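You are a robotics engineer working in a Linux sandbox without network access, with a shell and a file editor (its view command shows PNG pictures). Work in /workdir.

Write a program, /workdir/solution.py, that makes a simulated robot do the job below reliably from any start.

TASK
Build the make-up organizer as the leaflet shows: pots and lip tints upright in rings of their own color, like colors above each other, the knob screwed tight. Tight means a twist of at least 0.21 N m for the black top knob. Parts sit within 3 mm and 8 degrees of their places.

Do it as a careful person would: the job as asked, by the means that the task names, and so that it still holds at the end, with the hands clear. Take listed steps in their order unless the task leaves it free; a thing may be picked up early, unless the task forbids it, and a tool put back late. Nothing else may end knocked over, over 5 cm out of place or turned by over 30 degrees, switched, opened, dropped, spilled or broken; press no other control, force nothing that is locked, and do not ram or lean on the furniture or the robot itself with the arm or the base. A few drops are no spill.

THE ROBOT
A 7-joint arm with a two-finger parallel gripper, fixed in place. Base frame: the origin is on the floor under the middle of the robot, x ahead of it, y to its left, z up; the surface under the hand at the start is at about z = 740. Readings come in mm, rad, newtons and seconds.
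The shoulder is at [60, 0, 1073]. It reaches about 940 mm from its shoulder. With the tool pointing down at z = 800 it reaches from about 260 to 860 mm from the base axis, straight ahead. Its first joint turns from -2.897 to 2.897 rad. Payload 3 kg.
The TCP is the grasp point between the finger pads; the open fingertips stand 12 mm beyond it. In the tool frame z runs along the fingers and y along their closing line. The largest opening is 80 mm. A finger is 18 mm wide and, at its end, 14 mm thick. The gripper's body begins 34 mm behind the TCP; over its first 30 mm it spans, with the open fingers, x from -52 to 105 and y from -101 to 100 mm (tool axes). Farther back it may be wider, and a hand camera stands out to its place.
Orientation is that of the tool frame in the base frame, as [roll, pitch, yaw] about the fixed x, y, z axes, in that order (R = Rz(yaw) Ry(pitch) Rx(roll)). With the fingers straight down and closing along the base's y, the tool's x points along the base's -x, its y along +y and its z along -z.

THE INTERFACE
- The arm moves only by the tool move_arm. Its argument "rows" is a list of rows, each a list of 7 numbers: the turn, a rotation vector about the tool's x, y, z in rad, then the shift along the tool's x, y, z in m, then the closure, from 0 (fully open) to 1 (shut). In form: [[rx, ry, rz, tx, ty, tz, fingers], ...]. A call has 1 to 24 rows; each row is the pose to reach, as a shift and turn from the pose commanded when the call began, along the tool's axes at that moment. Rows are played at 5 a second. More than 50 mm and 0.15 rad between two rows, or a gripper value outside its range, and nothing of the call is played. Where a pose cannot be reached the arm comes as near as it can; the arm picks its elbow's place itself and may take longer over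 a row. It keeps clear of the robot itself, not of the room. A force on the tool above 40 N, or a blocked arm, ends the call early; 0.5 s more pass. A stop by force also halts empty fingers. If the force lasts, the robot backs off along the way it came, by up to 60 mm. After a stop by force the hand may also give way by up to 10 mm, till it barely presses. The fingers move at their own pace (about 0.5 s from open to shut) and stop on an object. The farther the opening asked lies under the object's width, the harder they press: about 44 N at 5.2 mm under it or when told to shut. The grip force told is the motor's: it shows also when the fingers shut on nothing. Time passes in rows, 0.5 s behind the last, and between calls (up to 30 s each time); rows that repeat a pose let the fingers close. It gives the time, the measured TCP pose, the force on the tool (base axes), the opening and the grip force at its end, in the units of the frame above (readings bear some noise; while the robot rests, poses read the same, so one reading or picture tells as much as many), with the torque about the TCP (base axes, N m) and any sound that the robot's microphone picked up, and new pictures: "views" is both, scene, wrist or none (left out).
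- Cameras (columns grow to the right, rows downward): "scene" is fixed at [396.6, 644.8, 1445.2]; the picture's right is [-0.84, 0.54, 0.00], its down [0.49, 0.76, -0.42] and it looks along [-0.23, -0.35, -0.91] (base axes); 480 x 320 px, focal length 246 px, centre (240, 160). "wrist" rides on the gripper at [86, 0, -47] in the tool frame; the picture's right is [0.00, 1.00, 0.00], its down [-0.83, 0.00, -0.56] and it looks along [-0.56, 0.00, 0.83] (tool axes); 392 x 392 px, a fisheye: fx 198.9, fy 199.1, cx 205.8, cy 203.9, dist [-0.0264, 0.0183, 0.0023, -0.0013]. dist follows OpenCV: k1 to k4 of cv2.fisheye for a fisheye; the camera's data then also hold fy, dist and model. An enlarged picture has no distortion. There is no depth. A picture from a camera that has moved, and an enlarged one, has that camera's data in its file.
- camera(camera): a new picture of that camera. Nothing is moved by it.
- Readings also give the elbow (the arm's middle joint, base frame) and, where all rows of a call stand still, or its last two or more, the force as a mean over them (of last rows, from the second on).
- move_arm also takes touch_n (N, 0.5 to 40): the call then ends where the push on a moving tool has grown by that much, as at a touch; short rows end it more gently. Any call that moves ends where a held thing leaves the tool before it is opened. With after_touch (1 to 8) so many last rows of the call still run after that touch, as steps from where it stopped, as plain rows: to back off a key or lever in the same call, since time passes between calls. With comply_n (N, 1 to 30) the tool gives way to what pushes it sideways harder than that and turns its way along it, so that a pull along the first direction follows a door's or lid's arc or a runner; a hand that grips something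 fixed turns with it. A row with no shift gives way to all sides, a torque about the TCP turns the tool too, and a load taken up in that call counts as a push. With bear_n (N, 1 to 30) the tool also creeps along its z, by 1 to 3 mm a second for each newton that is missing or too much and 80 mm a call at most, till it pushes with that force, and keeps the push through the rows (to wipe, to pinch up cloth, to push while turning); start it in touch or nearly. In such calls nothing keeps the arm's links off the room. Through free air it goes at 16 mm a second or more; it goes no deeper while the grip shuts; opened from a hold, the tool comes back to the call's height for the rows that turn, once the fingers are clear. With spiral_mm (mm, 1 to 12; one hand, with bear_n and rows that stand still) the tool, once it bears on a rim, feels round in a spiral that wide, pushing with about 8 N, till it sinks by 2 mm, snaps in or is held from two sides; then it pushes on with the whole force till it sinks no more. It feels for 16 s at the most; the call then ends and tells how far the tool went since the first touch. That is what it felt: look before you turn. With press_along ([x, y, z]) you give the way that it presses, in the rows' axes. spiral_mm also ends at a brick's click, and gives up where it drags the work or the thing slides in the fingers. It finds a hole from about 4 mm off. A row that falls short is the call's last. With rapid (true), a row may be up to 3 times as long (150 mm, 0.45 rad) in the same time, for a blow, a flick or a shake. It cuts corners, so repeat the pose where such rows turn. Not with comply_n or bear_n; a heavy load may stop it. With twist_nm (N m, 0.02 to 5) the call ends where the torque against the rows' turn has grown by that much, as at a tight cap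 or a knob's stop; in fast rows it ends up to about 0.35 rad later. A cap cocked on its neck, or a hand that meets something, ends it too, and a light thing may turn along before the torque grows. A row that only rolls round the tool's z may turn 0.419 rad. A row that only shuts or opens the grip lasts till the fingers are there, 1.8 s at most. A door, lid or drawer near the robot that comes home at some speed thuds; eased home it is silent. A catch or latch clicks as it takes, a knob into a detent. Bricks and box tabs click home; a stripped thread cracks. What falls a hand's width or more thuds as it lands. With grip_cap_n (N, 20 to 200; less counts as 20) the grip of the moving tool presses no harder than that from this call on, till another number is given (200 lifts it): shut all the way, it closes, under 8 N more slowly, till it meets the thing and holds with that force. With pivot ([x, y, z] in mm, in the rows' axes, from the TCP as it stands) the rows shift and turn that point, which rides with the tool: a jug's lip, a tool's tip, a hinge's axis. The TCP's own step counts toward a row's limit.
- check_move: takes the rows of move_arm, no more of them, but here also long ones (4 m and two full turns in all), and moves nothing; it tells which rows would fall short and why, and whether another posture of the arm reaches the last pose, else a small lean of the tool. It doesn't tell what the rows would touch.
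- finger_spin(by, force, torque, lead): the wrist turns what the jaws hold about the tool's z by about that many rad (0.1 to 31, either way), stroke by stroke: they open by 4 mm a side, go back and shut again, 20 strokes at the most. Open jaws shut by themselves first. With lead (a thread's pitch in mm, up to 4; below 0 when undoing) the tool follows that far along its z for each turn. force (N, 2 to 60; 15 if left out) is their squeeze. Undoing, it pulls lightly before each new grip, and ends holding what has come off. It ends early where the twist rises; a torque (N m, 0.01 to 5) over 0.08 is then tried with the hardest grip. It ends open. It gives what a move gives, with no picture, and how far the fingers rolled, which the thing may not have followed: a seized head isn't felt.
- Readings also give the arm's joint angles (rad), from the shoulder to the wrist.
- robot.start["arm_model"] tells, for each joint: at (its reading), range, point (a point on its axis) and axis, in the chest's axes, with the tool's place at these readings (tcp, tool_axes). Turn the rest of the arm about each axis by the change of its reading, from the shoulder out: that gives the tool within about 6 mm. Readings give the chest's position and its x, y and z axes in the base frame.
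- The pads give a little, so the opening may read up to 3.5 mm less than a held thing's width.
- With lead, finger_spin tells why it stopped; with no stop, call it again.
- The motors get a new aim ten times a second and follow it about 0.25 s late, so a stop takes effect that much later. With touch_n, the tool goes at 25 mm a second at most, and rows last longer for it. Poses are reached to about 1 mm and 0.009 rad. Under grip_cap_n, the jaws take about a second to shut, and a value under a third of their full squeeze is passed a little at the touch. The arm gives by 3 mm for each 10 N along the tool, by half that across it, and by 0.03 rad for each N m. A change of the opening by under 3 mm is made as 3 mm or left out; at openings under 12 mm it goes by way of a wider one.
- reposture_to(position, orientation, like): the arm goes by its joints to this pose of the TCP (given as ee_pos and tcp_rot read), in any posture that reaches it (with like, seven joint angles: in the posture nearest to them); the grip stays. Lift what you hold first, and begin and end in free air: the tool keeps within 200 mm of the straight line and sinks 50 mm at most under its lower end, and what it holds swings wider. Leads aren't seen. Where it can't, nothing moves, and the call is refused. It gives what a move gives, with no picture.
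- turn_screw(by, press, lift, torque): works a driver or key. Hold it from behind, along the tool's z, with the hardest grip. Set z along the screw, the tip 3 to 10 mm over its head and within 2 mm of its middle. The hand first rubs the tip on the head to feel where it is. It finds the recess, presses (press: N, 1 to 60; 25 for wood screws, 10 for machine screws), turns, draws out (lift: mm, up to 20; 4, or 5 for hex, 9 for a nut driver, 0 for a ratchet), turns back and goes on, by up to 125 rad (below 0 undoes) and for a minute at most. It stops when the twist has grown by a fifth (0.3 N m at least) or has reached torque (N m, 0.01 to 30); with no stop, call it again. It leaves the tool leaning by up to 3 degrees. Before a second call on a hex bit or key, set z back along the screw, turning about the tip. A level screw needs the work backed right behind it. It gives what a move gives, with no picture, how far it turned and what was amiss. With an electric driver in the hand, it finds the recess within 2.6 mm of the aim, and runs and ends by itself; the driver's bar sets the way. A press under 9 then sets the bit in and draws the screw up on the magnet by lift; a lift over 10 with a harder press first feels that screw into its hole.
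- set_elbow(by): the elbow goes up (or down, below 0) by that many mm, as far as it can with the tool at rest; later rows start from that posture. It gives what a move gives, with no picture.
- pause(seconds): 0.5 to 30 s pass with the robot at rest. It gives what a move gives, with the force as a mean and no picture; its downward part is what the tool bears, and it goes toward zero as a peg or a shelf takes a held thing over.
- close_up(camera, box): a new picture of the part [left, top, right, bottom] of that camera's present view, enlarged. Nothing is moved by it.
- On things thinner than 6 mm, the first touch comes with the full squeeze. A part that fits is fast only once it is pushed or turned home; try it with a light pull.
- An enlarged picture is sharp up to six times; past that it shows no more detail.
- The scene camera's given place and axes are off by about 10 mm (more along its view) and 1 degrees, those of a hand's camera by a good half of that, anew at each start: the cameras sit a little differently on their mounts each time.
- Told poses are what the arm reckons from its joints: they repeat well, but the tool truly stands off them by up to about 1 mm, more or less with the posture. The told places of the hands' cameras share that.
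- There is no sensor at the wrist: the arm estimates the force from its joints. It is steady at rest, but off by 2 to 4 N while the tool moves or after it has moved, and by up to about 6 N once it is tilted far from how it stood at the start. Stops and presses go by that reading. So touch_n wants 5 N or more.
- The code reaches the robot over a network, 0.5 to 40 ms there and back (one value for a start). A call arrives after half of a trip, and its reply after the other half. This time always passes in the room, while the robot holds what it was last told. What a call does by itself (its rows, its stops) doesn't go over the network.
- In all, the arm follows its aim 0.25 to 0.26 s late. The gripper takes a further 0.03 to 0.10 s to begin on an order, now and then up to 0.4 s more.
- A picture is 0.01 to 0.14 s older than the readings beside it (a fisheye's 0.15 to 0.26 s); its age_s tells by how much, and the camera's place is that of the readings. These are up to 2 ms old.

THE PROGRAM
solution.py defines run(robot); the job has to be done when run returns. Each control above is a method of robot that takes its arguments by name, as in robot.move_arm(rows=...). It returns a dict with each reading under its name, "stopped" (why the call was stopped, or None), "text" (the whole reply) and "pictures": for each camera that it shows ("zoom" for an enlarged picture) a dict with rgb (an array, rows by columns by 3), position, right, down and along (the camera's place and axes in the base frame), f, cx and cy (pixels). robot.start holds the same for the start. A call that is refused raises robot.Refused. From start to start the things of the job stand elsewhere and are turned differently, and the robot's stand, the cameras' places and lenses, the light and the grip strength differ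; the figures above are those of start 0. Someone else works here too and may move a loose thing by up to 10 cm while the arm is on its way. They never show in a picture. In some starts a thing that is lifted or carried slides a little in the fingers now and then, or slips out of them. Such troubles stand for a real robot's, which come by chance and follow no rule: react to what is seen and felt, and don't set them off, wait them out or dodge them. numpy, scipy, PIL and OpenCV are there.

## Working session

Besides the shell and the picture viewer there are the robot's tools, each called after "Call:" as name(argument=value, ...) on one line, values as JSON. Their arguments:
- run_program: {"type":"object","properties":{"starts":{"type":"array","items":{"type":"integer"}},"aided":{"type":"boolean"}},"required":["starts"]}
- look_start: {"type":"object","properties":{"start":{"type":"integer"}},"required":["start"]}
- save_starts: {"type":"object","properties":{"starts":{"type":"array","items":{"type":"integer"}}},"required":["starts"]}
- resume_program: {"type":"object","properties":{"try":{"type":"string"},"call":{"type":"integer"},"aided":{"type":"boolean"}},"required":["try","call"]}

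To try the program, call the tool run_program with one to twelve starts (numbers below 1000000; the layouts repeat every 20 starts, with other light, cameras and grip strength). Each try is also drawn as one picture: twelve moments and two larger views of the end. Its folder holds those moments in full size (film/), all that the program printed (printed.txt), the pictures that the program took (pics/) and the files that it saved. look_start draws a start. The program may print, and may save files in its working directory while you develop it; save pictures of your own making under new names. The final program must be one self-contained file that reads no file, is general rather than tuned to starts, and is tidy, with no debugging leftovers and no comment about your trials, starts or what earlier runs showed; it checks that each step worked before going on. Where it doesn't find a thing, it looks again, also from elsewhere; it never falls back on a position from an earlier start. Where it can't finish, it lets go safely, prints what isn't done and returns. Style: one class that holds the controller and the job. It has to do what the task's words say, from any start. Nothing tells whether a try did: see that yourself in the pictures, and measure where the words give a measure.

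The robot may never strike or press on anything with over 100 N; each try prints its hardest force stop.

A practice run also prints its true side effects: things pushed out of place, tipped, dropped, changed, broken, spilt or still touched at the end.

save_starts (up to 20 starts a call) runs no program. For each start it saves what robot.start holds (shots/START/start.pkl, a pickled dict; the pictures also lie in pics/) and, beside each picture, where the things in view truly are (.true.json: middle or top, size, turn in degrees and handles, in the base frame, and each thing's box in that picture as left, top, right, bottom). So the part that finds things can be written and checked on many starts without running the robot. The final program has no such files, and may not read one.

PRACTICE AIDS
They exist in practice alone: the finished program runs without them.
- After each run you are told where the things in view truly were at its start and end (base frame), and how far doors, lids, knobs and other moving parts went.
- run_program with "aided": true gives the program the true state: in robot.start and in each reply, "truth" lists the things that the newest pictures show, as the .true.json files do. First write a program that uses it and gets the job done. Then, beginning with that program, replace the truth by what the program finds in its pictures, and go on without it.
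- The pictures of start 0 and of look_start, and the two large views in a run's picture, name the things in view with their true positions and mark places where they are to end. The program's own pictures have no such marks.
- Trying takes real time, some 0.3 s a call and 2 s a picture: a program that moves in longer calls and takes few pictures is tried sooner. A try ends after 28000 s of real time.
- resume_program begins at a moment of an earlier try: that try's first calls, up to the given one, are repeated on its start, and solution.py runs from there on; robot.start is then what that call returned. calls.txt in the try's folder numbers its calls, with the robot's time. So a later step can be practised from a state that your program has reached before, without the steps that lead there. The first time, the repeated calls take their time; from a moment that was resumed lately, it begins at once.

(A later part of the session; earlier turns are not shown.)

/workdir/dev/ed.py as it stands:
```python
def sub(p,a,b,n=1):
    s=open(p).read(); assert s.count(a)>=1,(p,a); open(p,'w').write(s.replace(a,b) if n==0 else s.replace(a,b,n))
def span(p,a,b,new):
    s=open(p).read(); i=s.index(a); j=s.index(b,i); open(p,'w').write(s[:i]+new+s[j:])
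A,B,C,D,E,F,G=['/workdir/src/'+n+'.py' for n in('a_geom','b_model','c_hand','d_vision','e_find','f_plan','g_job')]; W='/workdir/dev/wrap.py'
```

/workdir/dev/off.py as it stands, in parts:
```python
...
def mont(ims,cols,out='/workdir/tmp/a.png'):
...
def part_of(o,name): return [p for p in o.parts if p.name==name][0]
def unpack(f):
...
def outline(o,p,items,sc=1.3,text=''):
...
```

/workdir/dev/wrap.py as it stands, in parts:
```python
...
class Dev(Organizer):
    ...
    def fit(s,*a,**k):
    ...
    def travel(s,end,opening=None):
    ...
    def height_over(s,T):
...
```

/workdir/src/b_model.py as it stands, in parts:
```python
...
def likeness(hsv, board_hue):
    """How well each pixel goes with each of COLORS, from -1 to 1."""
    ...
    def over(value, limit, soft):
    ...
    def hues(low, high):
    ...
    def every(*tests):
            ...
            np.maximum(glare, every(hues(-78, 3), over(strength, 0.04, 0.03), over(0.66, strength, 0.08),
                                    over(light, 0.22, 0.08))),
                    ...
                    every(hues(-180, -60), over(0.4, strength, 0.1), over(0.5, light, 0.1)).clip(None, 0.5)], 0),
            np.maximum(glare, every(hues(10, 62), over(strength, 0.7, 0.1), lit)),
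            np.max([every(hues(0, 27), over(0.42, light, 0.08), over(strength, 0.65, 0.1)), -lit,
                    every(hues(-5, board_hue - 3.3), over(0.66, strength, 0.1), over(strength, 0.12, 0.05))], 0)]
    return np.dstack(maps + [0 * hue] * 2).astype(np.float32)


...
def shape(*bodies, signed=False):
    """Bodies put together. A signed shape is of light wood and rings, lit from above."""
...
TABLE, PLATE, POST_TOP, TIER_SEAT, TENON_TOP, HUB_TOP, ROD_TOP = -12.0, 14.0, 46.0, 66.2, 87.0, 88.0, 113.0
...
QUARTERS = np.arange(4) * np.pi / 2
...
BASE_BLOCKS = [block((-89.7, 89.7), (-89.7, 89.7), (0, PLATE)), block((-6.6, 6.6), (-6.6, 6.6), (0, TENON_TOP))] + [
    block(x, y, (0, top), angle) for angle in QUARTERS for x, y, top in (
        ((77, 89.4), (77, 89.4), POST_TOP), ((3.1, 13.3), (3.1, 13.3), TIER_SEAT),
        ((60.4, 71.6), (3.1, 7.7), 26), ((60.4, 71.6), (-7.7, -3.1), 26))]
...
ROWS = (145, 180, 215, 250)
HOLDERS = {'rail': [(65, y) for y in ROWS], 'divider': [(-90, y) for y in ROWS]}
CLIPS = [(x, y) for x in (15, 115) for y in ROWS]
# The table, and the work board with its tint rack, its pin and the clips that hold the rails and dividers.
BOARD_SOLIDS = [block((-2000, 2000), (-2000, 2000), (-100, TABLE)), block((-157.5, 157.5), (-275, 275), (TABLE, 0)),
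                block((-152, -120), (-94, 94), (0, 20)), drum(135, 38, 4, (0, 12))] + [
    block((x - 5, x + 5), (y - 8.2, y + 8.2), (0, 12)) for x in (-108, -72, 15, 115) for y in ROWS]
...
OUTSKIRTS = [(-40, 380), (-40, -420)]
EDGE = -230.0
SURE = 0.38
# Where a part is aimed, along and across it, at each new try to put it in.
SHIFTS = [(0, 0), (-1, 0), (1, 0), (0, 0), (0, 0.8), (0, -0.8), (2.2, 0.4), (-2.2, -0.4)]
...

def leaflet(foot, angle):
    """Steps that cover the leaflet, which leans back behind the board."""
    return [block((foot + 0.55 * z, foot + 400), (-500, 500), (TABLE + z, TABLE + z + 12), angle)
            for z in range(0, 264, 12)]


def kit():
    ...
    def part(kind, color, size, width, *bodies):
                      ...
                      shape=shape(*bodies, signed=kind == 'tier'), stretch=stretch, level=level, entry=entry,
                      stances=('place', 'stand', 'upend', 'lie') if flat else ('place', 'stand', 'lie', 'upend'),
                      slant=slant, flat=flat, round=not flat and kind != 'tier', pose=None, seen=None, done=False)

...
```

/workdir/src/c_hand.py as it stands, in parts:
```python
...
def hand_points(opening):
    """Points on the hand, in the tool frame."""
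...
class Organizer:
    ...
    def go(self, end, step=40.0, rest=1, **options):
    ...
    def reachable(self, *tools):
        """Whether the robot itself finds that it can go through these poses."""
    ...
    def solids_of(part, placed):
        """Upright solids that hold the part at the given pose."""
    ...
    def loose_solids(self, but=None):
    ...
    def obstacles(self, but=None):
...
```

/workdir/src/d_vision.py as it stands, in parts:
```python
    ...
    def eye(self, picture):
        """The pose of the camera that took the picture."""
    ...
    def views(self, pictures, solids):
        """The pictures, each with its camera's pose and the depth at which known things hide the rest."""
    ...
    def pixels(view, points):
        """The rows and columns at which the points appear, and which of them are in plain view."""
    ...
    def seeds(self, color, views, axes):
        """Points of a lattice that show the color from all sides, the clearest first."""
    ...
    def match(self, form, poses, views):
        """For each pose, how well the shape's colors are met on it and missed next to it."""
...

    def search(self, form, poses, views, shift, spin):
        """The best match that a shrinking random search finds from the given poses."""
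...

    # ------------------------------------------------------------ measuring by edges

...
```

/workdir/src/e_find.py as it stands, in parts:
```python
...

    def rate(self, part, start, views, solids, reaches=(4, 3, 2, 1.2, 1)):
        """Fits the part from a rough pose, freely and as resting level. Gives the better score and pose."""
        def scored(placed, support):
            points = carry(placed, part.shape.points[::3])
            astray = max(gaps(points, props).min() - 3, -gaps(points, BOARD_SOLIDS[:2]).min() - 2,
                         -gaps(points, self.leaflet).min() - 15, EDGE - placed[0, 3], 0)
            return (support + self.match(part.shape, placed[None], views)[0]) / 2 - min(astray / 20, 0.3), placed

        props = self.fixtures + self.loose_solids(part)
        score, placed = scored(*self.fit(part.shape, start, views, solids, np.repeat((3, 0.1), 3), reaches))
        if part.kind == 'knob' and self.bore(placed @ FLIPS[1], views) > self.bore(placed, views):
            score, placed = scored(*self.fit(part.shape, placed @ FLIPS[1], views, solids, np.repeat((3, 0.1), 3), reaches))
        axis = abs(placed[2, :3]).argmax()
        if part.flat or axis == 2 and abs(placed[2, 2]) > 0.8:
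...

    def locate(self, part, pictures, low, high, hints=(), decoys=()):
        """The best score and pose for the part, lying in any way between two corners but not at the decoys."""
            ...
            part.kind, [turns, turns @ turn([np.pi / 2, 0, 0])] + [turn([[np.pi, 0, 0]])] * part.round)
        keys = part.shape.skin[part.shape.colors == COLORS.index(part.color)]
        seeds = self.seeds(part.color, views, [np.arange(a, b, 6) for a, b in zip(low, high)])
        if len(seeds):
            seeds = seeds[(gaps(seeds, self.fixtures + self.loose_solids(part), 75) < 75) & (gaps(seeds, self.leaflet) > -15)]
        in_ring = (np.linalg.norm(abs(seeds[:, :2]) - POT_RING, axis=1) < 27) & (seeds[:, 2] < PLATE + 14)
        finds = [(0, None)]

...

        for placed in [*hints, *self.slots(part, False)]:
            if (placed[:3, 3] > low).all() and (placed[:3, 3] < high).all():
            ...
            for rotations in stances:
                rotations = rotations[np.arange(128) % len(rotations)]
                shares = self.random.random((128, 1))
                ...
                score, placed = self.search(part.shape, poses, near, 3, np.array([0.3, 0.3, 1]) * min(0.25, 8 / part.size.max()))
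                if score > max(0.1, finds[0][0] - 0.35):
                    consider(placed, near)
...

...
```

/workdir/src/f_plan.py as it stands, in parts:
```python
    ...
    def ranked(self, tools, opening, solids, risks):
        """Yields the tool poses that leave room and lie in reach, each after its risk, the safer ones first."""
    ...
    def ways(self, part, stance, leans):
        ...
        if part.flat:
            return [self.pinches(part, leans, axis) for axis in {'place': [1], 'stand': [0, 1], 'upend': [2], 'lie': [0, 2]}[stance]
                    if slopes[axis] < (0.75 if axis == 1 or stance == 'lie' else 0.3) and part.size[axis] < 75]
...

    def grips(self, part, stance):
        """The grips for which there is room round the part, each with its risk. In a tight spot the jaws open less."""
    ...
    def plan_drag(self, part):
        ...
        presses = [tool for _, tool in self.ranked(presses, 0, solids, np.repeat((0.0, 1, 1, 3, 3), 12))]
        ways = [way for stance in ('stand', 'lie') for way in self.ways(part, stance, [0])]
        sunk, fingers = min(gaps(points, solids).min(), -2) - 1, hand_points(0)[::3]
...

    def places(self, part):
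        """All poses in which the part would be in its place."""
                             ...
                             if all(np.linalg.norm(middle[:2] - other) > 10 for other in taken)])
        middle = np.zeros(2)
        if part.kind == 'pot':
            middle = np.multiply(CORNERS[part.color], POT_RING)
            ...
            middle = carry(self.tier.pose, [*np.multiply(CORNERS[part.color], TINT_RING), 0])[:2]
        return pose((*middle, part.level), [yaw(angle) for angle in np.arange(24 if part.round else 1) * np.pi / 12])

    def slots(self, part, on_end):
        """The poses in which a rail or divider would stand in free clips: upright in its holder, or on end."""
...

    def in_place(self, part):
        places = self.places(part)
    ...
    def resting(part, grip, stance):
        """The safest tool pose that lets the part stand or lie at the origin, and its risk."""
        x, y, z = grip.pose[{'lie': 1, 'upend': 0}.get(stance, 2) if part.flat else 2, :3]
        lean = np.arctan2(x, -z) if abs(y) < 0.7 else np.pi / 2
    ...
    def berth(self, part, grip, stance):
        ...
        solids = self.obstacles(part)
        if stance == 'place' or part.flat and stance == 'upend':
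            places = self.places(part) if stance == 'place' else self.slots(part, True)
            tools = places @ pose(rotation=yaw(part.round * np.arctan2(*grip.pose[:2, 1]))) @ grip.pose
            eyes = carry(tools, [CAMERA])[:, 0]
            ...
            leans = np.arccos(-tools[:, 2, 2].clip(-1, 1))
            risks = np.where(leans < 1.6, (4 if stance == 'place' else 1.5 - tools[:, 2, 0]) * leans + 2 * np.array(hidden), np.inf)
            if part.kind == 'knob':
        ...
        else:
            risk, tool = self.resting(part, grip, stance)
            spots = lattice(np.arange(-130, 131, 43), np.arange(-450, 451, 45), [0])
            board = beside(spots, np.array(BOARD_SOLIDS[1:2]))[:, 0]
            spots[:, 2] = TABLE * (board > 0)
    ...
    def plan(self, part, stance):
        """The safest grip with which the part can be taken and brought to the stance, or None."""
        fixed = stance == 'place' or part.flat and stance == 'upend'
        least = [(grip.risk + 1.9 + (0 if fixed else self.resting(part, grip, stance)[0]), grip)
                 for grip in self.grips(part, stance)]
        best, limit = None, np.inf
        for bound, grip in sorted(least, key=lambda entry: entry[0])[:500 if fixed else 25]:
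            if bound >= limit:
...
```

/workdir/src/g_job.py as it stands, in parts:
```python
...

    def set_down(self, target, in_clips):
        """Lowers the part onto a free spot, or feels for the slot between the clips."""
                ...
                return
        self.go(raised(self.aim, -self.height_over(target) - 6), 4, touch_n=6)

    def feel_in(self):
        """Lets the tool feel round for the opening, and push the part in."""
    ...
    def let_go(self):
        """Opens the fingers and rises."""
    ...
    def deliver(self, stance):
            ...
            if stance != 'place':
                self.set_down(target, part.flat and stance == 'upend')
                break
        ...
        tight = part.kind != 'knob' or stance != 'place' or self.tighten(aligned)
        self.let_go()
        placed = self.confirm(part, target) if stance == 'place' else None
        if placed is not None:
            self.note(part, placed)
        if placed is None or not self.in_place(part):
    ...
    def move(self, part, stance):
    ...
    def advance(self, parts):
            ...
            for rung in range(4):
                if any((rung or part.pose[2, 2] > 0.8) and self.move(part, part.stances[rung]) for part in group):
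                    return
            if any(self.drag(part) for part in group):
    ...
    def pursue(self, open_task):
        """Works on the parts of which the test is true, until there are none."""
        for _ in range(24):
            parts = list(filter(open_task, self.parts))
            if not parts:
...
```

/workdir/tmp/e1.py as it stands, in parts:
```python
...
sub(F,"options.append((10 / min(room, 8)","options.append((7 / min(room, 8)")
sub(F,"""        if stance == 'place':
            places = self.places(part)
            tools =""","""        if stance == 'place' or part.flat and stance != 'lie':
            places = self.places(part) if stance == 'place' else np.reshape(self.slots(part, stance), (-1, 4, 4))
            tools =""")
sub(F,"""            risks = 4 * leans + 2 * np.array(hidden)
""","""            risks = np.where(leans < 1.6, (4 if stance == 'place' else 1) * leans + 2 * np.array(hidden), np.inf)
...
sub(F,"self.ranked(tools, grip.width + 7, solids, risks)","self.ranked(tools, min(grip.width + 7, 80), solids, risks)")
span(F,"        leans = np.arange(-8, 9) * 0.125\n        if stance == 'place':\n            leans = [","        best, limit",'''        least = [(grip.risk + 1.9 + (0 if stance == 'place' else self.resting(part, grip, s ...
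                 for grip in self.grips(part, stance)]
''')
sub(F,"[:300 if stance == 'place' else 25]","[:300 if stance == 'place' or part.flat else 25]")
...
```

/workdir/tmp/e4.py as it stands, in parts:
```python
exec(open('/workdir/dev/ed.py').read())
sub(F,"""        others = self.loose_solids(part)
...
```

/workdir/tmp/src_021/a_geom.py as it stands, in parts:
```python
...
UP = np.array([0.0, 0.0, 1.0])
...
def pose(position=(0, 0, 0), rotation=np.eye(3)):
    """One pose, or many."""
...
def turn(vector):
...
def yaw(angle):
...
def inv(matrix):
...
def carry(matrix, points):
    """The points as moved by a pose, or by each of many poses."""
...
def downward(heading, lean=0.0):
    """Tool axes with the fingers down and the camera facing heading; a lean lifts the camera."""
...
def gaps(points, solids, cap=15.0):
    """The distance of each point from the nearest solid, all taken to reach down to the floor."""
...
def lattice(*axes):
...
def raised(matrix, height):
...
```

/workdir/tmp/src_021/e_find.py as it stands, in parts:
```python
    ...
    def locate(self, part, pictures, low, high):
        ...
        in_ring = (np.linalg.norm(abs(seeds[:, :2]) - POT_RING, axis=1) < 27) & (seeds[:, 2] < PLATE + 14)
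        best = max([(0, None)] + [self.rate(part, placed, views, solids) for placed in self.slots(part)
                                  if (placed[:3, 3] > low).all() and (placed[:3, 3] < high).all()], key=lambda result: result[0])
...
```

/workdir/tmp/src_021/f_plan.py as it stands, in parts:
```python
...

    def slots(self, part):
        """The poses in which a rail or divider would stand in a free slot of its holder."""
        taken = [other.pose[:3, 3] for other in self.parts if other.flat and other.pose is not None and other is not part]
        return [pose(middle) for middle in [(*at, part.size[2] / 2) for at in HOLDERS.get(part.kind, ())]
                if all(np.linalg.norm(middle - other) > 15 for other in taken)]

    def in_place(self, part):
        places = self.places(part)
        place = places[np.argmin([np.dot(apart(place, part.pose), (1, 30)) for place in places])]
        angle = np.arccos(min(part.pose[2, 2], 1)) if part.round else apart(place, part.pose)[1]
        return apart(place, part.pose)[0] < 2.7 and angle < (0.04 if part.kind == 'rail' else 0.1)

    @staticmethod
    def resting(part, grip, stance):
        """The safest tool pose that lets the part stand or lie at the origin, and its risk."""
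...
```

```bash
cd /workdir && python - <<'E'
exec(open('/workdir/dev/ed.py').read())
sub(E,"""            astray = max(gaps(points, props).min() - 3, -gaps(points, BOARD_SOLIDS[:2]).min() - 2,
""","""            astray = max(gaps(points, props).min() - 3, -2 * gaps(points, BOARD_SOLIDS[:2] + BASE_BLOCKS).min() - 4,
""")
sub(E,"(gaps(seeds, self.leaflet) > -15)]","(gaps(seeds, self.leaflet) > -15)\n                          & (gaps(seeds, BASE_BLOCKS[1:]) > 1)]")
E
cat > tmp/t1.py <<'E'
exec(open('/workdir/dev/off.py').read())
ims=[]
for f in sorted(glob.glob('/workdir/runs/025*/*_locate.pkl')):
    o,P,d=unpack(f); k=part_of(o,d['part'])
    if k.kind not in('tier','divider','knob'): continue
    S=o.obstacles(k); V=o.views(P,S); T=d['result'][1]
    Q,s=o.fit(k.shape,T,V,S,np.array([3,3,.1,1e-4,1e-4,.1]),(1.2,1)); print(f.split('/')[-2],k.name,round(s,2),round(o.match(k.shape,Q[None],V)[0],2))
    if k.kind!='knob' and len(ims)<8 and ('119' in f or '115' in f): ims+=[outline(o,p,[(k.shape,Q,(0,255,0),S)],sc=1.1) for p in P[:2]]
mont(ims,3)
for f in sorted(glob.glob('/workdir/runs/025_start11[12]/*_survey.pkl')):
    o,P,d=unpack(f); e=unpack(f.rsplit('/',1)[0]+'/end.pkl')[0]; o.leaflet=e.leaflet
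    for p,q in zip(o.parts,e.parts): p.pose=q.pose
    k=part_of(o,'brass collar'); k.pose=None; V=o.views(P,o.obstacles(k))
    s=o.seeds('brass',V,[np.arange(a,b,6) for a,b in zip((-260,-520,-6),(230,480,150))]); print(len(s),[(i,x.tolist()) for i,x in enumerate(s) if x[0]>165 and abs(x[1])<60][:3])
    r=o.locate(k,P,(-260,-520,-6),(230,480,150)); print(round(r[0],2),r[1][:3,3])
E
python tmp/t1.py
```

```text
025_start100 tier 0.72 0.44
025_start106 tier 0.72 0.28
025_start111 tier 0.76 0.5
025_start112 tier 0.71 0.44
025_start115 tier 0.71 0.27
025_start115 black knob 0.66 0.23
025_start115 white divider 0.74 0.03
025_start117 tier 0.73 0.35
025_start119 tier 0.51 0.35
025_start23 tier 0.72 0.44
025_start23 black knob 0.58 0.33
51 []
0.29 [-175.74   20.02   34.4 ]
100 [(0, [172.0, 32.0, -6.0]), (6, [226.0, -52.0, 48.0]), (24, [190.0, 14.0, 72.0])]
0.39 [167.18  30.93  -1.09]
```

View /workdir/tmp/a.png

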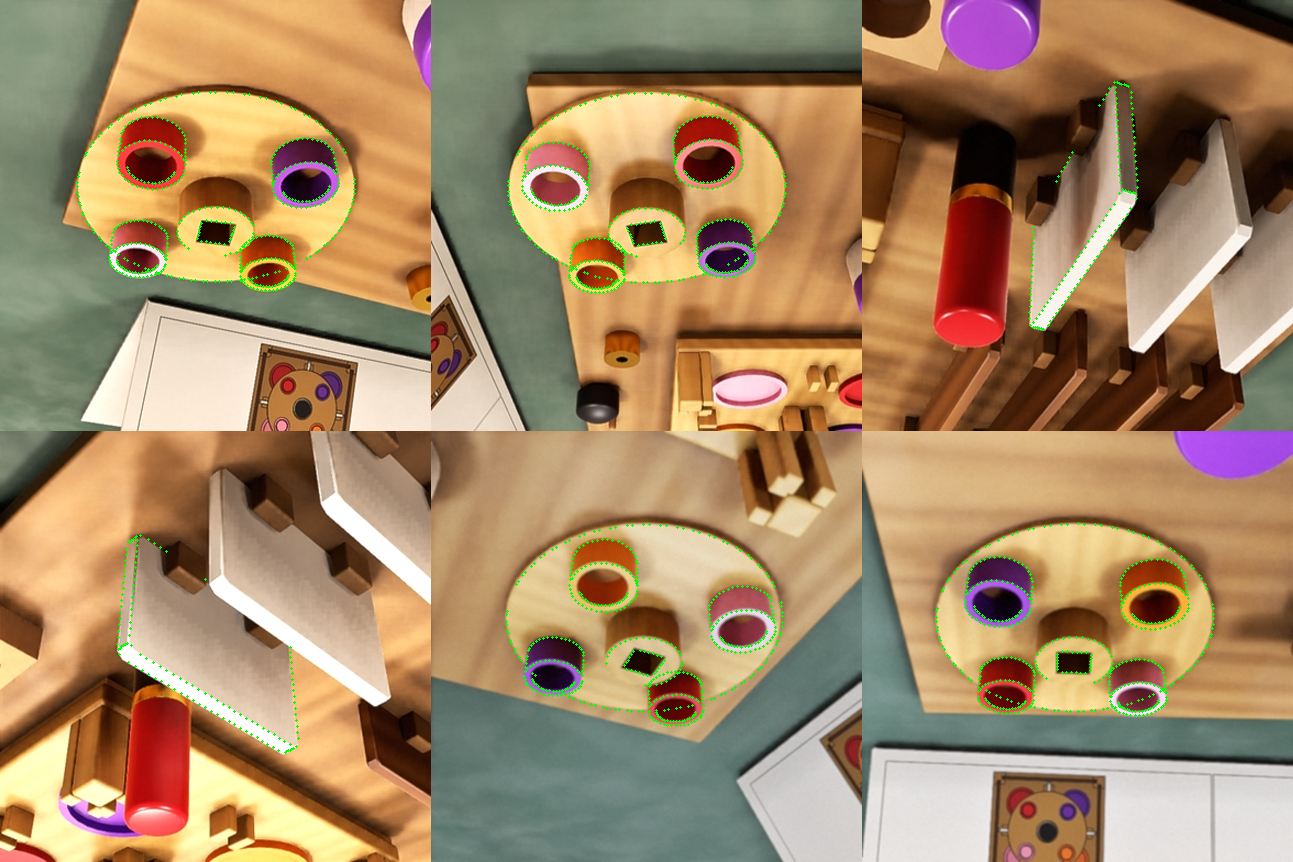

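```bash
cd /workdir && sed -i 's/astray = max(gaps(points, props).min() - 3,/astray = max(gaps(points, props).min() - 5,/' src/e_find.py && cat > tmp/t2.py <<'E'
exec(open('/workdir/dev/off.py').read())
ims=[]
def crop(o,p,X,r=30,size=200):
    E=inv(o.eye(p)); c=carry(E,X); u=c[:2]/c[2]*p.focal+p.centre; h=r*p.focal/c[2]; s=size/2/h
    M=np.array([[s,0,size/2-s*(u[0]-.5)],[0,s,size/2-s*(u[1]-.5)]]); return [cv2.warpAffine(a,M,(size,size),flags=cv2.INTER_CUBIC) for a in (p.rgb[:,:,::-1],np.dstack([(127+127*p.likeness[...,6]).astype(np.uint8)]*3))]
for n,t in ((111,(502,527,750)),(112,(630,533,750))):
    f=glob.glob(f'/workdir/runs/025_start{n}/*_survey.pkl')[0]; o,P,d=unpack(f); X=carry(inv(o.site),t); print(X)
    V=[v for v in o.views(P,o.obstacles()) if o.pixels(v,X[None]+[0,0,5])[2].all()]; print(len(V))
    C=[crop(o,v,X) for v in V[:8]]; C+=[[C[0][0]*0]*2]*(8-len(C)); ims+=[c[0] for c in C]+[c[1] for c in C]
    for v in V[:8]: a,b,_=o.pixels(v,X+lattice((-4,0,4),(-4,0,4),[6])); print(np.median(v.hsv[a,b],0),end=' ')
    print(o.board_hue)
mont(ims,8)
E
python tmp/t2.py
```

```text
[172.04  67.1   -0.81]
10
[39.81  0.81  0.61] [38.54  0.82  0.48] [38.73  0.83  0.6 ] [39.39  0.74  0.46] [38.18  0.79  0.49] [39.66  0.81  0.63] [27.9   0.88  0.44] [43.52  0.6   0.72] 28.495756
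[168.15  31.86  -0.66]
9
[39.37  0.8   0.77] [39.02  0.79  0.72] [40.9   0.8   0.78] [38.19  0.78  0.74] [32.86  0.19  0.74] [41.01  0.63  0.84] [40.95  0.79  0.76] [41.38  0.69  0.69] 29.641253
```

View /workdir/tmp/a.png

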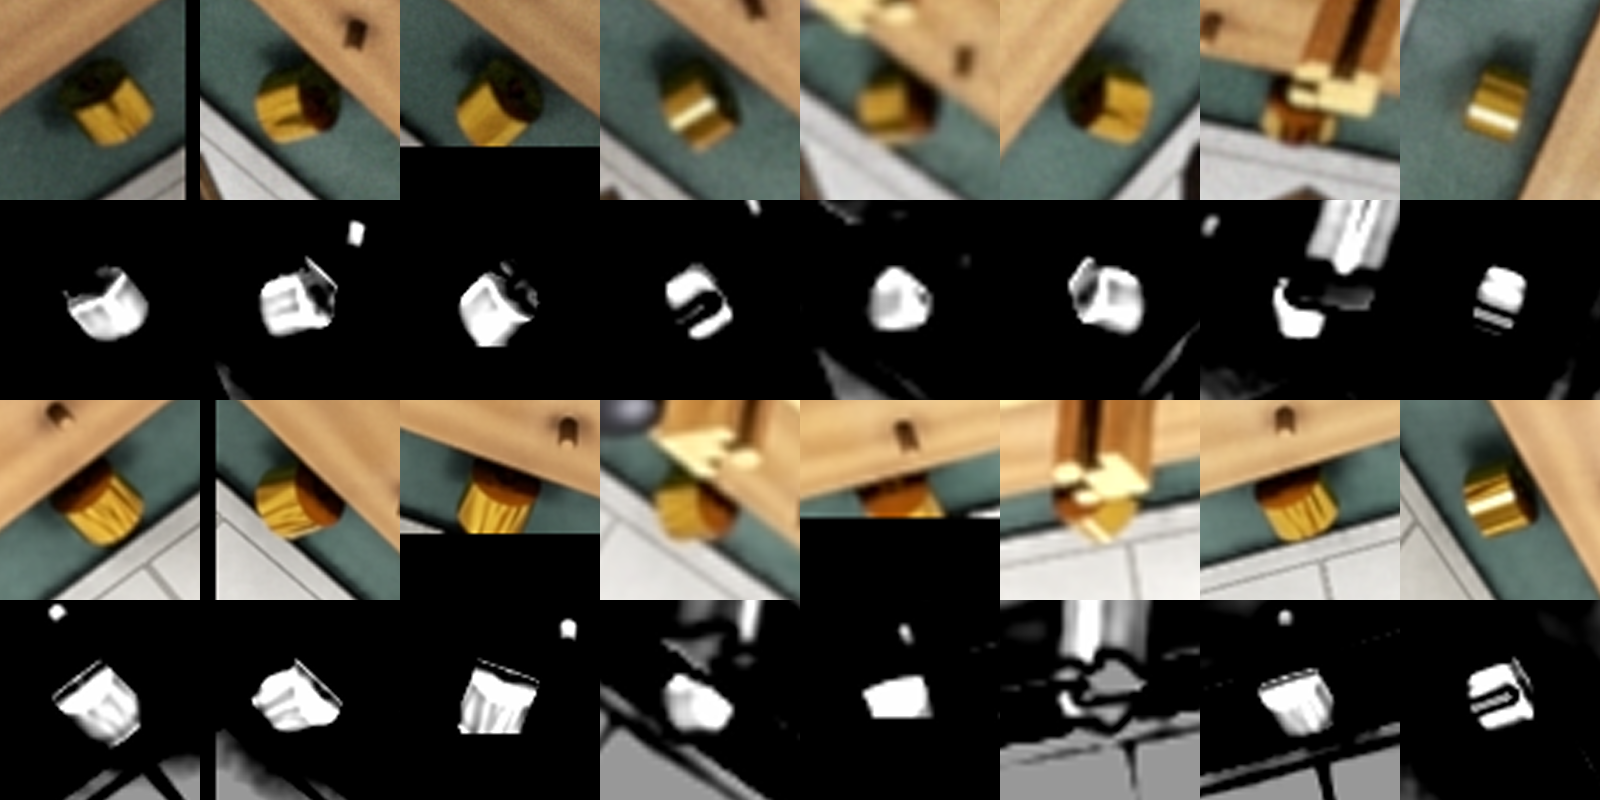

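```bash
cd /workdir && python - <<'E'
exec(open('/workdir/dev/ed.py').read())
sub(B,"""            np.maximum(glare, every(hues(10, 62), over(strength, 0.7, 0.1), lit)),
""","""            np.max([glare, every(hues(10, 75), over(strength, 0.7, 0.1), lit), over(0.2, light, 0.05).clip(None, 0),
                    every(hues(board_hue + 6, 110), over(strength, 0.25, 0.1)).clip(None, 0.1)], 0),
""")
E
cat > tmp/t3.py <<'E'
exec(open('/workdir/dev/off.py').read())
names=sys.argv[1].split(',')
for f in sorted(sum([glob.glob(f'/workdir/runs/{r}*/*_survey.pkl') for r in sys.argv[2:]],[])):
    o,P,d=unpack(f); e=unpack(f.rsplit('/',1)[0]+'/'+([x.split('/')[-1] for x in sorted(glob.glob(f.rsplit('/',1)[0]+'/*_state.pkl'))]+['end.pkl'])[0])[0]; o.leaflet=e.leaflet
    for p,q in zip(o.parts,e.parts): p.pose=q.pose
    for n in names:
        k=part_of(o,n); old=k.pose; k.pose=None; t=time.time()
        r=o.locate(k,P,(-260,-520,-6),(230,480,150)); r2=o.locate(k,P,(-260,-520,-6),(230,480,150),decoys=[r[1][:3,3]]); k.pose=old
        print(f.split('/')[-2],n,round(r[0],2),r[1][:3,3].round(),round(r[1][2,2],2),'| next',round(r2[0],2),r2[1] is not None and r2[1][:3,3].round(),f'{time.time()-t:.0f}s',flush=True)
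E
export OMP_NUM_THREADS=1; (python tmp/t3.py "brass collar" 025_start11 > tmp/o1 &  python tmp/t3.py "brass collar" 025_start10 025_start23 023_start28 022 > tmp/o2; wait); cat tmp/o1 tmp/o2
```

```text
025_start111 brass collar 0.49 [173.  68.  -1.] 0.0 | next 0.28 [-176.   20.   42.] 24s
025_start112 brass collar 0.54 [167.  31.  -1.] -0.0 | next 0.22 [-165.  -95.   26.] 20s
025_start115 brass collar 0.82 [123. -79.   8.] 1.0 | next 0.51 [-99. 204.  11.] 21s
025_start117 brass collar 0.72 [149. -24.   8.] 1.0 | next 0.27 [-98. 116.  40.] 19s
025_start119 brass collar 0.67 [120.  16.   8.] 1.0 | next 0.33 [-88. 170.   7.] 19s
022_start22 brass collar 0.77 [125.  81.   7.] 1.0 | next 0.28 [ 14. 143.  11.] 16s
023_start28 brass collar 0.79 [140.  16.   8.] 1.0 | next 0.37 [-93. 238.  13.] 16s
025_start100 brass collar 0.71 [128.   0.   8.] 1.0 | next 0.4 [  48. -156.   10.] 18s
025_start106 brass collar 0.78 [146.  74.   8.] 1.0 | next 0.35 [ 14. 145.  10.] 18s
025_start23 brass collar 0.56 [174.   9.  -1.] 0.0 | next 0.44 [ 125. -194.   11.] 25s
```

```bash
cd /workdir && cp -r src tmp/src_025 && python - <<'E'
exec(open('/workdir/dev/ed.py').read())
# model
sub(B,"CLIPS = [(x, y) for x in (15, 115) for y in ROWS]\n","")
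sub(B,"""                      stances=('place', 'stand', 'upend', 'lie') if flat else ('place', 'stand', 'lie', 'upend'),
""","""                      stances=STANCES.get(kind, ('place', 'stand', 'lie', 'upend')),
""")
sub(B,"""

def leaflet(foot""","""# How a part may be put down, from the goal back to the first step of righting it. A rail that has
# fallen flat is propped on the board's rim and then pushed upright against it.
STANCES = {'rail': ('place', 'stand', 'prop', 'lie'), 'divider': ('place', 'stand', 'lie')}
# Poses along the board's rim, with y pointing off the board.
RIM = np.array([pose(rotation=yaw(angle)) @ pose((along, out, 0))
                for angle, half, out in zip(QUARTERS, (157.5, 275) * 2, (275, 157.5) * 2)
                for along in np.linspace(60 - half, half - 60, int(half / 12))])


def leaflet(foot""")
# planning
sub(F,"{'place': [1], 'stand': [0, 1], 'upend': [2], 'lie': [0, 2]}","{'place': [1], 'stand': [0, 1], 'prop': [2], 'lie': [0, 2]}")
span(F,"    def slots(self, part, on_end):","    def in_place(",'''    def slots(self, part):
        """The poses in which a rail or divider would stand in a free slot of its holder."""
        slots = [pose((*at, part.size[2] / 2)) for at in HOLDERS.get(part.kind, ())]
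        return [slot for slot in slots if gaps(carry(slot, part.shape.skin), self.loose_solids(part)).min() > 8]

    def pusher(self, rim, solids):
        """The tool pose from which the open fingers can push what is propped at this place of the rim, or None."""
        tools = rim @ pose((0, 44, TABLE + 13.5), [downward(side, 0.1 * np.sign(side)) for side in (-np.pi / 2, np.pi / 2)])
        for _, tool in self.ranked(tools, 50, solids[2:], np.zeros(2)):
            if gaps(carry(pose(-30 * rim[:3, 1]) @ tool, hand_points(50)), solids[2:]).min() > 3:
                return tool
        return None

''')
sub(F,"x, y, z = grip.pose[{'lie': 1, 'upend': 0}.get(stance, 2) if part.flat else 2, :3]","x, y, z = grip.pose[1 if part.flat and stance == 'lie' else 2, :3]")
span(F,"        if stance == 'place' or part.flat and stance == 'upend':\n            places","            tools = places @","        if stance == 'place':\n            places = self.places(part)\n")
sub(F,"(4 if stance == 'place' else 1.5 - tools[:, 2, 0]) * leans + 2","4 * leans + 2")
sub(F,"""        else:
            risk, tool = self.resting(part, grip, stance)
""","""        elif stance == 'prop':
            risk, tool = self.resting(part, grip, 'lie')
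            free = gaps(carry(RIM, lattice(np.arange(-85, 86, 5), (-10, 5, 20, 35), [0])), solids[2:], 30).min(1)
            good = [k for k in np.flatnonzero(free > 4) if self.pusher(RIM[k], solids) is not None]
            tools = (RIM[good, None] @ pose((0, OVERHANG, 0), [yaw(0), yaw(np.pi)]) @ tool).reshape(-1, 4, 4)
            risks = risk + np.repeat(10 / free[good] + np.linalg.norm(RIM[good, :3, 3] - part.seen, axis=1) / 400, 2)
        else:
            risk, tool = self.resting(part, grip, stance)
""")
span(F,"        fixed = stance == 'place' or","        best, limit = None",'''        least = [(grip.risk + 1.9 + (0 if stance == 'place' else self.resting(part, grip, stance)[0]), grip)
                 for grip in self.grips(part, stance)]
''')
sub(F,"[:500 if fixed else 25]","[:500 if stance == 'place' else 25]")
sub(F,"risk, tool = self.resting(part, grip, 'lie')","risk, tool = self.resting(part, grip, stance)")
sub(F,"grip.pose[1 if part.flat and stance == 'lie' else 2, :3]","grip.pose[1 if part.flat and stance != 'stand' else 2, :3]")
sub(F,"for stance in ('stand', 'lie') for way in","for stance in part.stances[1:] for way in")
sub(F,"[yaw(angle) for angle in np.arange(24 if part.round else 1) * np.pi / 12])","[yaw(angle) for angle in np.arange(count) * 2 * np.pi / count])")
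sub(F,"        middle = np.zeros(2)\n","        middle, count = np.zeros(2), (72 if self.held else 24) if part.round else 1\n")
sub(B,"EDGE = -230.0\n","EDGE = -230.0\nOVERHANG = 4.5\n")
# job
span(G,"    def set_down(self","    def feel_in(",'''    def raise_rail(self, rail, propped):
        """Pushes the lower edge of a propped rail to the board's rim, so that the rail rises upright."""
        rim = RIM[np.linalg.norm(RIM[:, :3, 3] - propped[:3, 3], axis=1).argmin()]
        tool = self.pusher(rim, self.obstacles())
        if tool is not None and self.reachable(tool):
            self.travel(raised(tool, 45), 50)
            self.go(raised(tool, 10), 10, 0, touch_n=8)
            self.go(raised(tool, -5), 2, touch_n=5)
            self.go(raised(self.tool(), 1.5), 1)
            self.go(pose(-31 * rim[:3, 1]) @ self.aim, 2, touch_n=10)
            self.go(pose(8 * rim[:3, 1] + 2 * UP) @ self.aim, 2, 0)
            self.go(raised(self.aim, 60), 15)
        return rim @ pose((0, 2.5, TABLE + 15))

''')
sub(G,"self.set_down(target, part.flat and stance == 'upend')","self.go(raised(self.aim, -self.height_over(target) - 6), 4, touch_n=6)")
sub(G,"""        self.let_go()
        placed = self.confirm""","""        self.let_go()
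        if stance == 'prop':
            target = self.raise_rail(part, target)
        placed = self.confirm""")
sub(G,"def raise_rail(self, rail, propped)","def raise_rail(self, propped)"); sub(G,"self.raise_rail(part, target)","self.raise_rail(target)")
sub(G,"""                if any((rung or part.pose[2, 2] > 0.8) and self.move(part, part.stances[rung]) for part in group):
""","""                if any((rung or part.pose[2, 2] > 0.8) and self.move(part, stance)
                       for part in group for stance in part.stances[rung:rung + 1]):
""")
sub(G,"for _ in range(24):\n            parts","for _ in range(40):\n            parts")
sub(E,"self.slots(part, False)","self.slots(part)")
# penetration
sub(E,"""                         -gaps(points, self.leaflet).min() - 15, EDGE - placed[0, 3], 0)
""","""                         -gaps(points, self.leaflet).min() - 15, EDGE - placed[0, 3],
                         25 * (gaps(carry(placed, part.shape.skin), others) < -1).mean())
""")
sub(E,"""        props = self.fixtures + self.loose_solids(part)
""","""        props = self.fixtures + self.loose_solids(part)
        others = BOARD_SOLIDS[4:] * (not part.flat) + [
            solid for other in self.parts if other is not part and other.pose is not None and other.pose[2, 2] > 0.99
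            and (other.flat or not other.done) for solid in self.solids_of(other, other.pose)]
""")
E
grep -n "upend" src/*.py | cut -c1-150; ls runs/022_start22/*locate.pkl | xargs -n1 basename | tr '\n' ' '; grep -E "locate walnut" runs/022_start22/log.txt | sed 's/  */ /g' | cut -c1-150
```

```text
src/b_model.py:153:                      stances=STANCES.get(kind, ('place', 'stand', 'lie', 'upend')),
src/f_plan.py:150:        elif stance == 'upend':
0094_locate.pkl 0105_locate.pkl 0130_locate.pkl 0141_locate.pkl 0160_locate.pkl 0170_locate.pkl 0191_locate.pkl 0202_locate.pkl 0244_locate.pkl 0255_locate.pkl 0274_locate.pkl 0290_locate.pkl 0308_locate.pkl 0326_locate.pkl 0348_locate.pkl 0410_locate.pkl  130 t268 locate walnut rail 0.61 [ 61.8 157.9 15.5] ax[0.01 1. 0.06] yaw179.6 TRUE[ 0.3 -1.1 -1.1] tilt 90/87 2.7s
 141 t286 locate walnut rail 0.67 [ 61.3 158.4 15.4] ax[0.01 1. 0.01] yaw179.7 TRUE[-1.1 0.3 -1. ] tilt 90/89 0.6s
 160 t316 locate walnut rail 0.46 [ -5.1 115.1 2.5] ax[ 0.05 -1. -0. ] yaw2.8 TRUE[ 5.7 -8.6 -3.5] tilt 90/90 2.8s
 170 t334 locate walnut rail 0.59 [ 4.9 115.7 2.9] ax[ 0.05 -1. 0. ] yaw2.7 TRUE[-0.9 0.9 -1.5] tilt 90/90 2.9s
 191 t371 locate walnut rail 0.61 [ 55.6 195.4 15.2] ax[ 0.01 -0.08 1. ] yaw0.1 TRUE[-0.6 1. -2.6] tilt 0/5 2.5s
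 202 t389 locate walnut rail 0.58 [ 55.1 194.2 16.2] ax[-0. -0.01 1. ] yaw-0.3 TRUE[-0.2 0.2 -1.5] tilt 0/0 2.8s
 244 t467 locate walnut rail 0.48 [ 60.2 176.2 14.9] ax[0. 0. 1.] yaw-0.5 TRUE[ 1.8 17.1 -1.7] tilt 90/0 2.9s
 255 t486 locate walnut rail 0.44 [ 60.9 169.7 14.8] ax[-0. -1. -0.] yaw-0.2 TRUE[ 2.6 -10.2 -2.6] tilt 90/90 3.0s
 274 t558 locate walnut rail 0.68 [ 33.8 118.8 4.9] ax[-0.04 1. 0. ] yaw-177.5 TRUE[0.5 0.3 0.5] tilt 90/90 0.7s
 290 t616 locate walnut rail 0.68 [ 51.1 114.5 2.9] ax[ 0.04 -1. -0. ] yaw2.4 TRUE[ 0.9 -0.1 -1.6] tilt 90/90 0.8s
 308 t680 locate walnut rail 0.68 [ 66.2 115.3 3. ] ax[ 0.05 -1. 0. ] yaw3.0 TRUE[ 0.5 1. -1.7] tilt 90/90 1.1s
 326 t748 locate walnut rail 0.66 [ 75.4 116.4 2.9] ax[-0.06 1. 0. ] yaw-176.4 TRUE[ 0.1 -1.7 -1.6] tilt 90/90 1.0s
 348 t824 locate walnut rail 0.67 [ 82.5 113.3 2.6] ax[ 0.05 -1. 0. ] yaw2.9 TRUE[ 0.9 -0.2 -1.7] tilt 90/90 0.8s
 410 t927 locate walnut rail 0.52 [ 55.3 189.1 2.5] ax[ 0.01 1. -0. ] yaw179.6 TRUE[ -0. 3.4 -12.6] tilt 45/90 3.4s
```

```bash
cd /workdir && cat > tmp/t4.py <<'E'
exec(open('/workdir/dev/off.py').read())
# t4.py file... : redo a saved locate
ims=[]
for f in sys.argv[1:]:
    o,P,d=unpack(glob.glob(f'/workdir/runs/{f}_locate.pkl')[0]); ks=[p for p in o.parts if p.name==d['part'] and p.pose is None]; k=ks[0]
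    t=time.time(); s,T=o.locate(k,P,*d['box'],d.get('hints',()))
    tr=[(carry(inv(o.site),x['centre']).round().tolist(),x['tilt']) for x in d['truth'] if k.kind in x['name'] and all(np.linalg.norm(carry(inv(o.site),x['centre'])-p.pose[:3,3])>6 for p in o.parts if p.pose is not None)]
    print(f,f'old {d["result"][0]:.2f} new {s:.2f}',T[:3,3].round(),T[:3,0],T[:3,2],tr,f'{time.time()-t:.0f}s')
    ims+=[outline(o,p,[(k.shape,T,(0,255,0),[])],sc=.9,text=f) for p in P[:3]]
mont(ims,3 if len(ims)<7 else 6)
E
python tmp/t4.py "022*/0244" "022*/0255" "022*/0410" "022*/0160"
```

```text
022*/0244 old 0.48 new 0.48 [ 76. 176.  15.] [ 1.   -0.01 -0.  ] [0. 0. 1.] [([56.0, 194.0, 15.0], 47)] 3s
022*/0255 old 0.44 new 0.55 [  3. 115.   3.] [1.   0.05 0.  ] [ 0.05 -1.    0.  ] [([56.0, 194.0, 15.0], 47)] 3s
022*/0410 old 0.52 new 0.33 [ 61. 174.  13.] [ 0.89  0.45 -0.03] [ 0.45 -0.89  0.06] [([56.0, 194.0, 15.0], 45), ([116.0, 205.0, 86.0], 90)] 3s
022*/0160 old 0.46 new 0.57 [  5. 116.   2.] [1.   0.05 0.  ] [ 0.05 -1.   -0.  ] [([5.0, 117.0, 5.0], 90)] 2s
```

View /workdir/tmp/a.png

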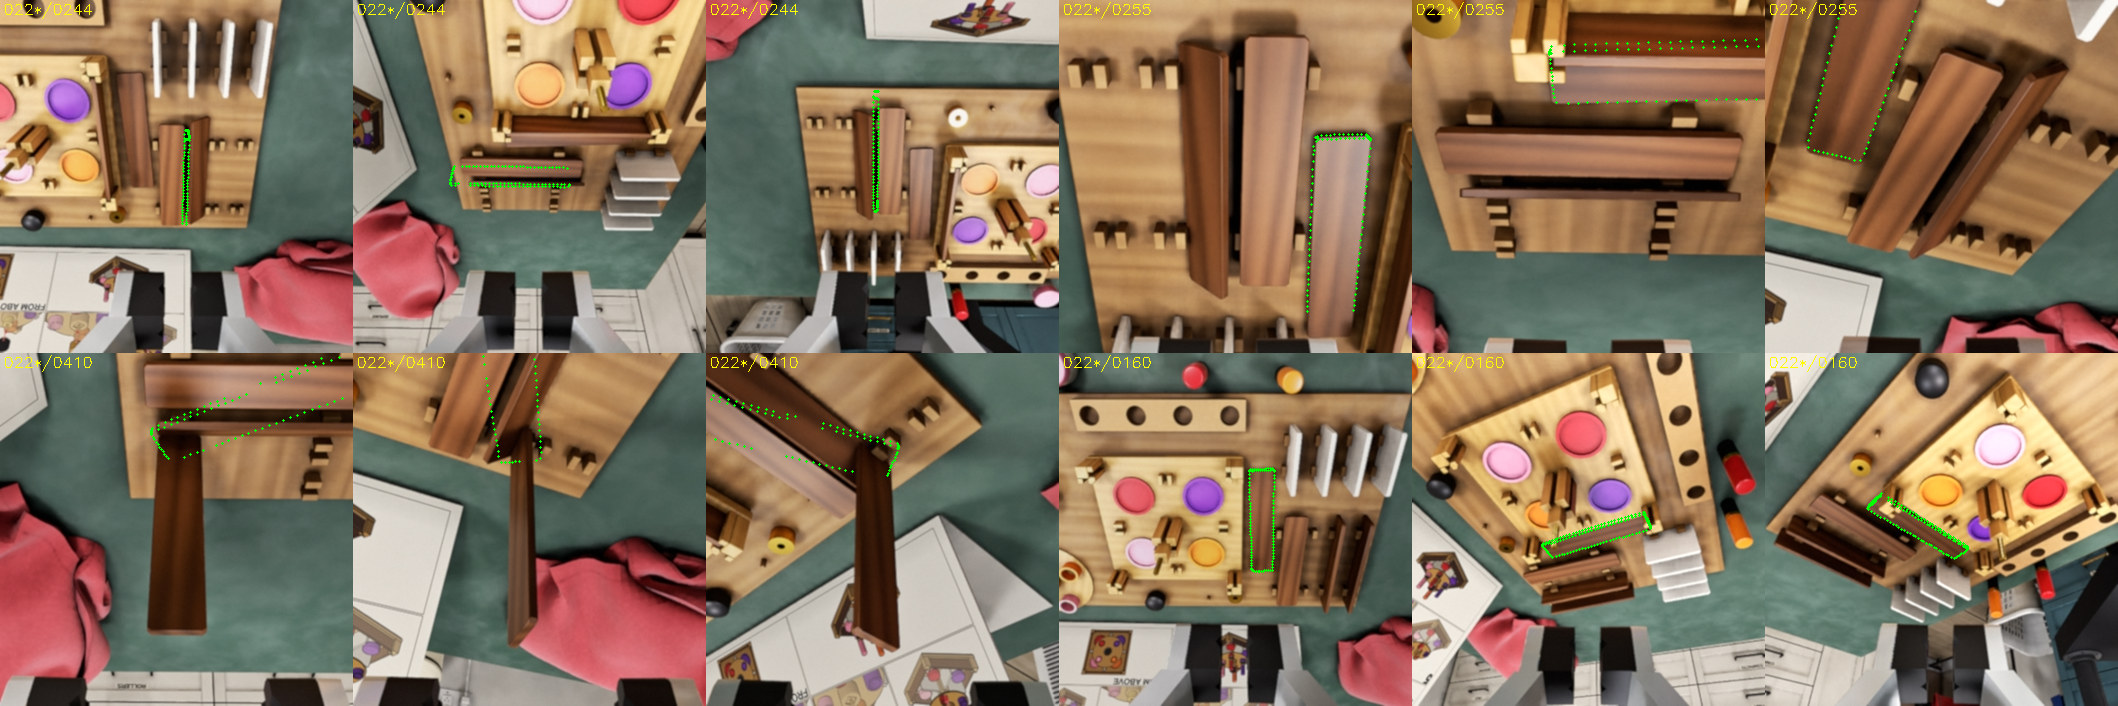

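```bash
cd /workdir && python - <<'E'
exec(open('/workdir/dev/ed.py').read())
span(E,"        others = BOARD_SOLIDS[4:]","        score, placed = scored(","")
sub(E,"""                         -gaps(points, self.leaflet).min() - 15, EDGE - placed[0, 3],
                         25 * (gaps(carry(placed, part.shape.skin), others) < -1).mean())
""","""                         -gaps(points, self.leaflet).min() - 15, EDGE - placed[0, 3], 25 * self.overlap(part, placed))
""")
sub(E,"    def rate(self, part, start",'''    def overlap(self, part, placed):
        """The share of the part that would lie within other things at this pose."""
        points = carry(placed, part.shape.skin * (0.9, 0.3 if part.flat else 0.9, 0.9))
        solids = [] if part.flat else BOARD_SOLIDS[4:]
        if part is not self.tier and self.tier.pose is not None and not self.tier.done:
            solids = solids + self.solids_of(self.tier, self.tier.pose)
        inside = gaps(points, solids) < 0
        for other in self.parts:
            if other is not part and other is not self.tier and other.pose is not None:
                inside |= (abs(carry(inv(other.pose), points)) < other.size / 2 + (0.5 if other.flat else -3)).all(1)
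        return inside.mean()

    def rate(self, part, start''')
span(D,"    def search(self","    # ------------------------------------------------------------ measuring",'''    def search(self, form, poses, views, shift, spin, roll=0.0):
        """The best match that a shrinking random search finds from the given poses. It shifts and
        spins them along and about the site's axes, and rolls them about their own x."""
        for scale in (1, 1, 0.7, 0.5, 0.35, 0.25):
            noise = self.random.normal(size=(3, 70, 3)) * scale
            parents = poses[np.arange(70) % len(poses)]
            rotations = turn(noise[1] * spin) @ parents[:, :3, :3] @ turn(noise[2] * (roll, 0, 0))
            poses = np.vstack([poses, pose(parents[:, :3, 3] + noise[0] * shift, rotations)])
            scores = self.match(form, poses, views)
            poses = poses[np.argsort(-scores)[:5]]
        return scores.max(), poses[0]

''')
sub(E,"""        keys = part.shape.skin[part""","""        if part.kind != 'tier':
            stances += [Rotation.from_euler('xyz', self.random.uniform(-1, 1, (count, 3)) * (np.pi, pitch, np.pi)).as_matrix()
                        for count, pitch in ([(700, 0.05), (900, 0.5), (900, 1.6)] if part.flat else [(200, 0.1)])]
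        keys = part.shape.skin[part""")
span(E,"                rotations = rotations[np.arange(128)","                if score > max(0.1",'''                rotations = rotations[np.arange(max(128, len(rotations))) % len(rotations)]
                shares = self.random.random((len(rotations), 1))
                anchors = self.random.choice(keys, len(rotations)) * shares + keys.mean(0) * (1 - shares)
                poses = pose(seed - (rotations @ anchors[..., None])[..., 0], rotations)
                poses = poses[np.argsort(-self.match(part.shape, poses, near))[:7]]
                spin = np.array([0.3, 0.3, 1]) * min(0.25, 8 / part.size.max())
                if len(rotations) > 128:
                    for _ in range(2):
                        poses = self.search(part.shape, poses, near, 6, 2 * spin[2], 0.3)[1][None]
                score, placed = self.search(part.shape, poses, near, 3, spin)
''')
sub(E,"self.fit(part.shape, start, views, solids, np.repeat((3, 0.1), 3), reaches))\n        if part.kind == 'knob'","self.fit(part.shape, start, views, solids, np.repeat((3, 0.1), 3), reaches))\n        if part.kind == 'knob'")
E
python tmp/t4.py "022*/0244" "022*/0255" "022*/0410" "022*/0160" "022*/0130" "022*/0191" "023_start28/0334" "023_start28/0365" "023_start28/0439"
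```

```text
022*/0244 old 0.48 new 0.45 [ 45. 176.  15.] [-1.  0. -0.] [-0.  0.  1.] [([56.0, 194.0, 15.0], 47)] 13s
022*/0255 old 0.44 new 0.33 [ 62. 176.  15.] [ 1.  0. -0.] [ 0. -0.  1.] [([56.0, 194.0, 15.0], 47)] 13s
022*/0410 old 0.52 new 0.48 [116. 205.  91.] [0.01 0.03 1.  ] [-1.    0.02  0.01] [([56.0, 194.0, 15.0], 45), ([116.0, 205.0, 86.0], 90)] 14s
022*/0160 old 0.46 new 0.60 [  5. 116.   2.] [-1.   -0.04 -0.  ] [ 0.04 -1.   -0.  ] [([5.0, 117.0, 5.0], 90)] 11s
022*/0130 old 0.61 new 0.61 [ 62. 158.  16.] [-1.    0.01 -0.01] [0.01 1.   0.06] [([62.0, 159.0, 17.0], 90)] 12s
022*/0191 old 0.61 new 0.61 [ 56. 195.  15.] [ 1.    0.   -0.01] [-0.01  0.08 -1.  ] [([55.0, 194.0, 18.0], 0)] 12s
023_start28/0334 old 0.56 new 0.81 [-124.  231.   24.] [-0.98  0.02 -0.22] [ 0.11 -0.81 -0.58] [([-124.0, 231.0, 24.0], 55)] 2s
023_start28/0365 old 0.71 new 0.71 [-91. 252.  23.] [ 1.   -0.01 -0.01] [0.01 0.13 0.99] [([-91.0, 252.0, 26.0], 8)] 2s
023_start28/0439 old 0.79 new 0.85 [-125.  235.   12.] [-0.96 -0.09 -0.28] [ 0.09 -1.    0.02] [([-126.0, 235.0, 13.0], 91)] 2s
```

```bash
cd /workdir && cat > tmp/t5.py <<'E'
exec(open('/workdir/dev/off.py').read())
ims=[]
for f in ("022*/0244","022*/0255"):
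    o,P,d=unpack(glob.glob(f'/workdir/runs/{f}_locate.pkl')[0]); k=[p for p in o.parts if p.name==d['part'] and p.pose is None][0]; S=o.obstacles(k); V=o.views(P,S)
    for r in (.82,-.82):
        s,T=o.rate(k,pose((56,194,13),turn([r,0,0])),V,S); print(f,r,round(s,2),T[:3,3],T[:3,2],round(o.match(k.shape,T[None],V)[0],2),round(o.fit(k.shape,T,V,S,np.repeat((1,.01),3),(1,))[1],2),o.overlap(k,T))
    s=o.seeds('walnut',V,[np.arange(a,b,6) for a,b in zip(*d['box'])]); print(len(s),s[:16].round().astype(int).tolist())
    for v in V: ims.append(np.dstack([(127+127*v.likeness[...,7]).astype(np.uint8)]*2+[255*cv2.resize(v.vacant.T.astype(np.uint8),tuple(v.size))]))
mont([cv2.resize(i,(300,300)) for i in ims],6)
E
python tmp/t5.py
```

```text
022*/0244 0.82 0.28 [ 55.17 192.44  13.01] [ 0.   -0.74  0.67] -0.01 0.58 0.0
022*/0244 -0.82 0.06 [ 56.51 193.03   8.54] [-0.    0.79  0.62] 0.01 0.37 0.0
111 [[60, 176, 24], [90, 176, 24], [18, 128, 60], [120, 200, 6], [186, 350, -6], [18, 200, 6], [216, 326, 30], [234, 62, 60], [18, 152, 42], [42, 152, 42], [-96, 200, 6], [-84, 164, 18], [18, 188, 132], [-90, 236, 6], [-108, -10, 90], [6, 104, 24]]
022*/0255 0.82 0.24 [ 55.22 193.25  13.06] [ 0.   -0.74  0.67] -0.06 0.55 0.0
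022*/0255 -0.82 -0.23 [ 56.6  194.07   8.34] [-0.02  0.79  0.62] -0.09 0.24 0.0
22 [[95, 181, 12], [59, 175, 24], [53, 139, 54], [35, 85, 102], [83, 85, 102], [149, 181, 96], [131, 175, 102], [-25, 145, 102], [-31, 151, 84], [107, 181, 102], [113, 205, 6], [149, 253, 66], [65, 265, 78], [83, 193, 102], [23, 229, 102], [47, 121, 12]]
```

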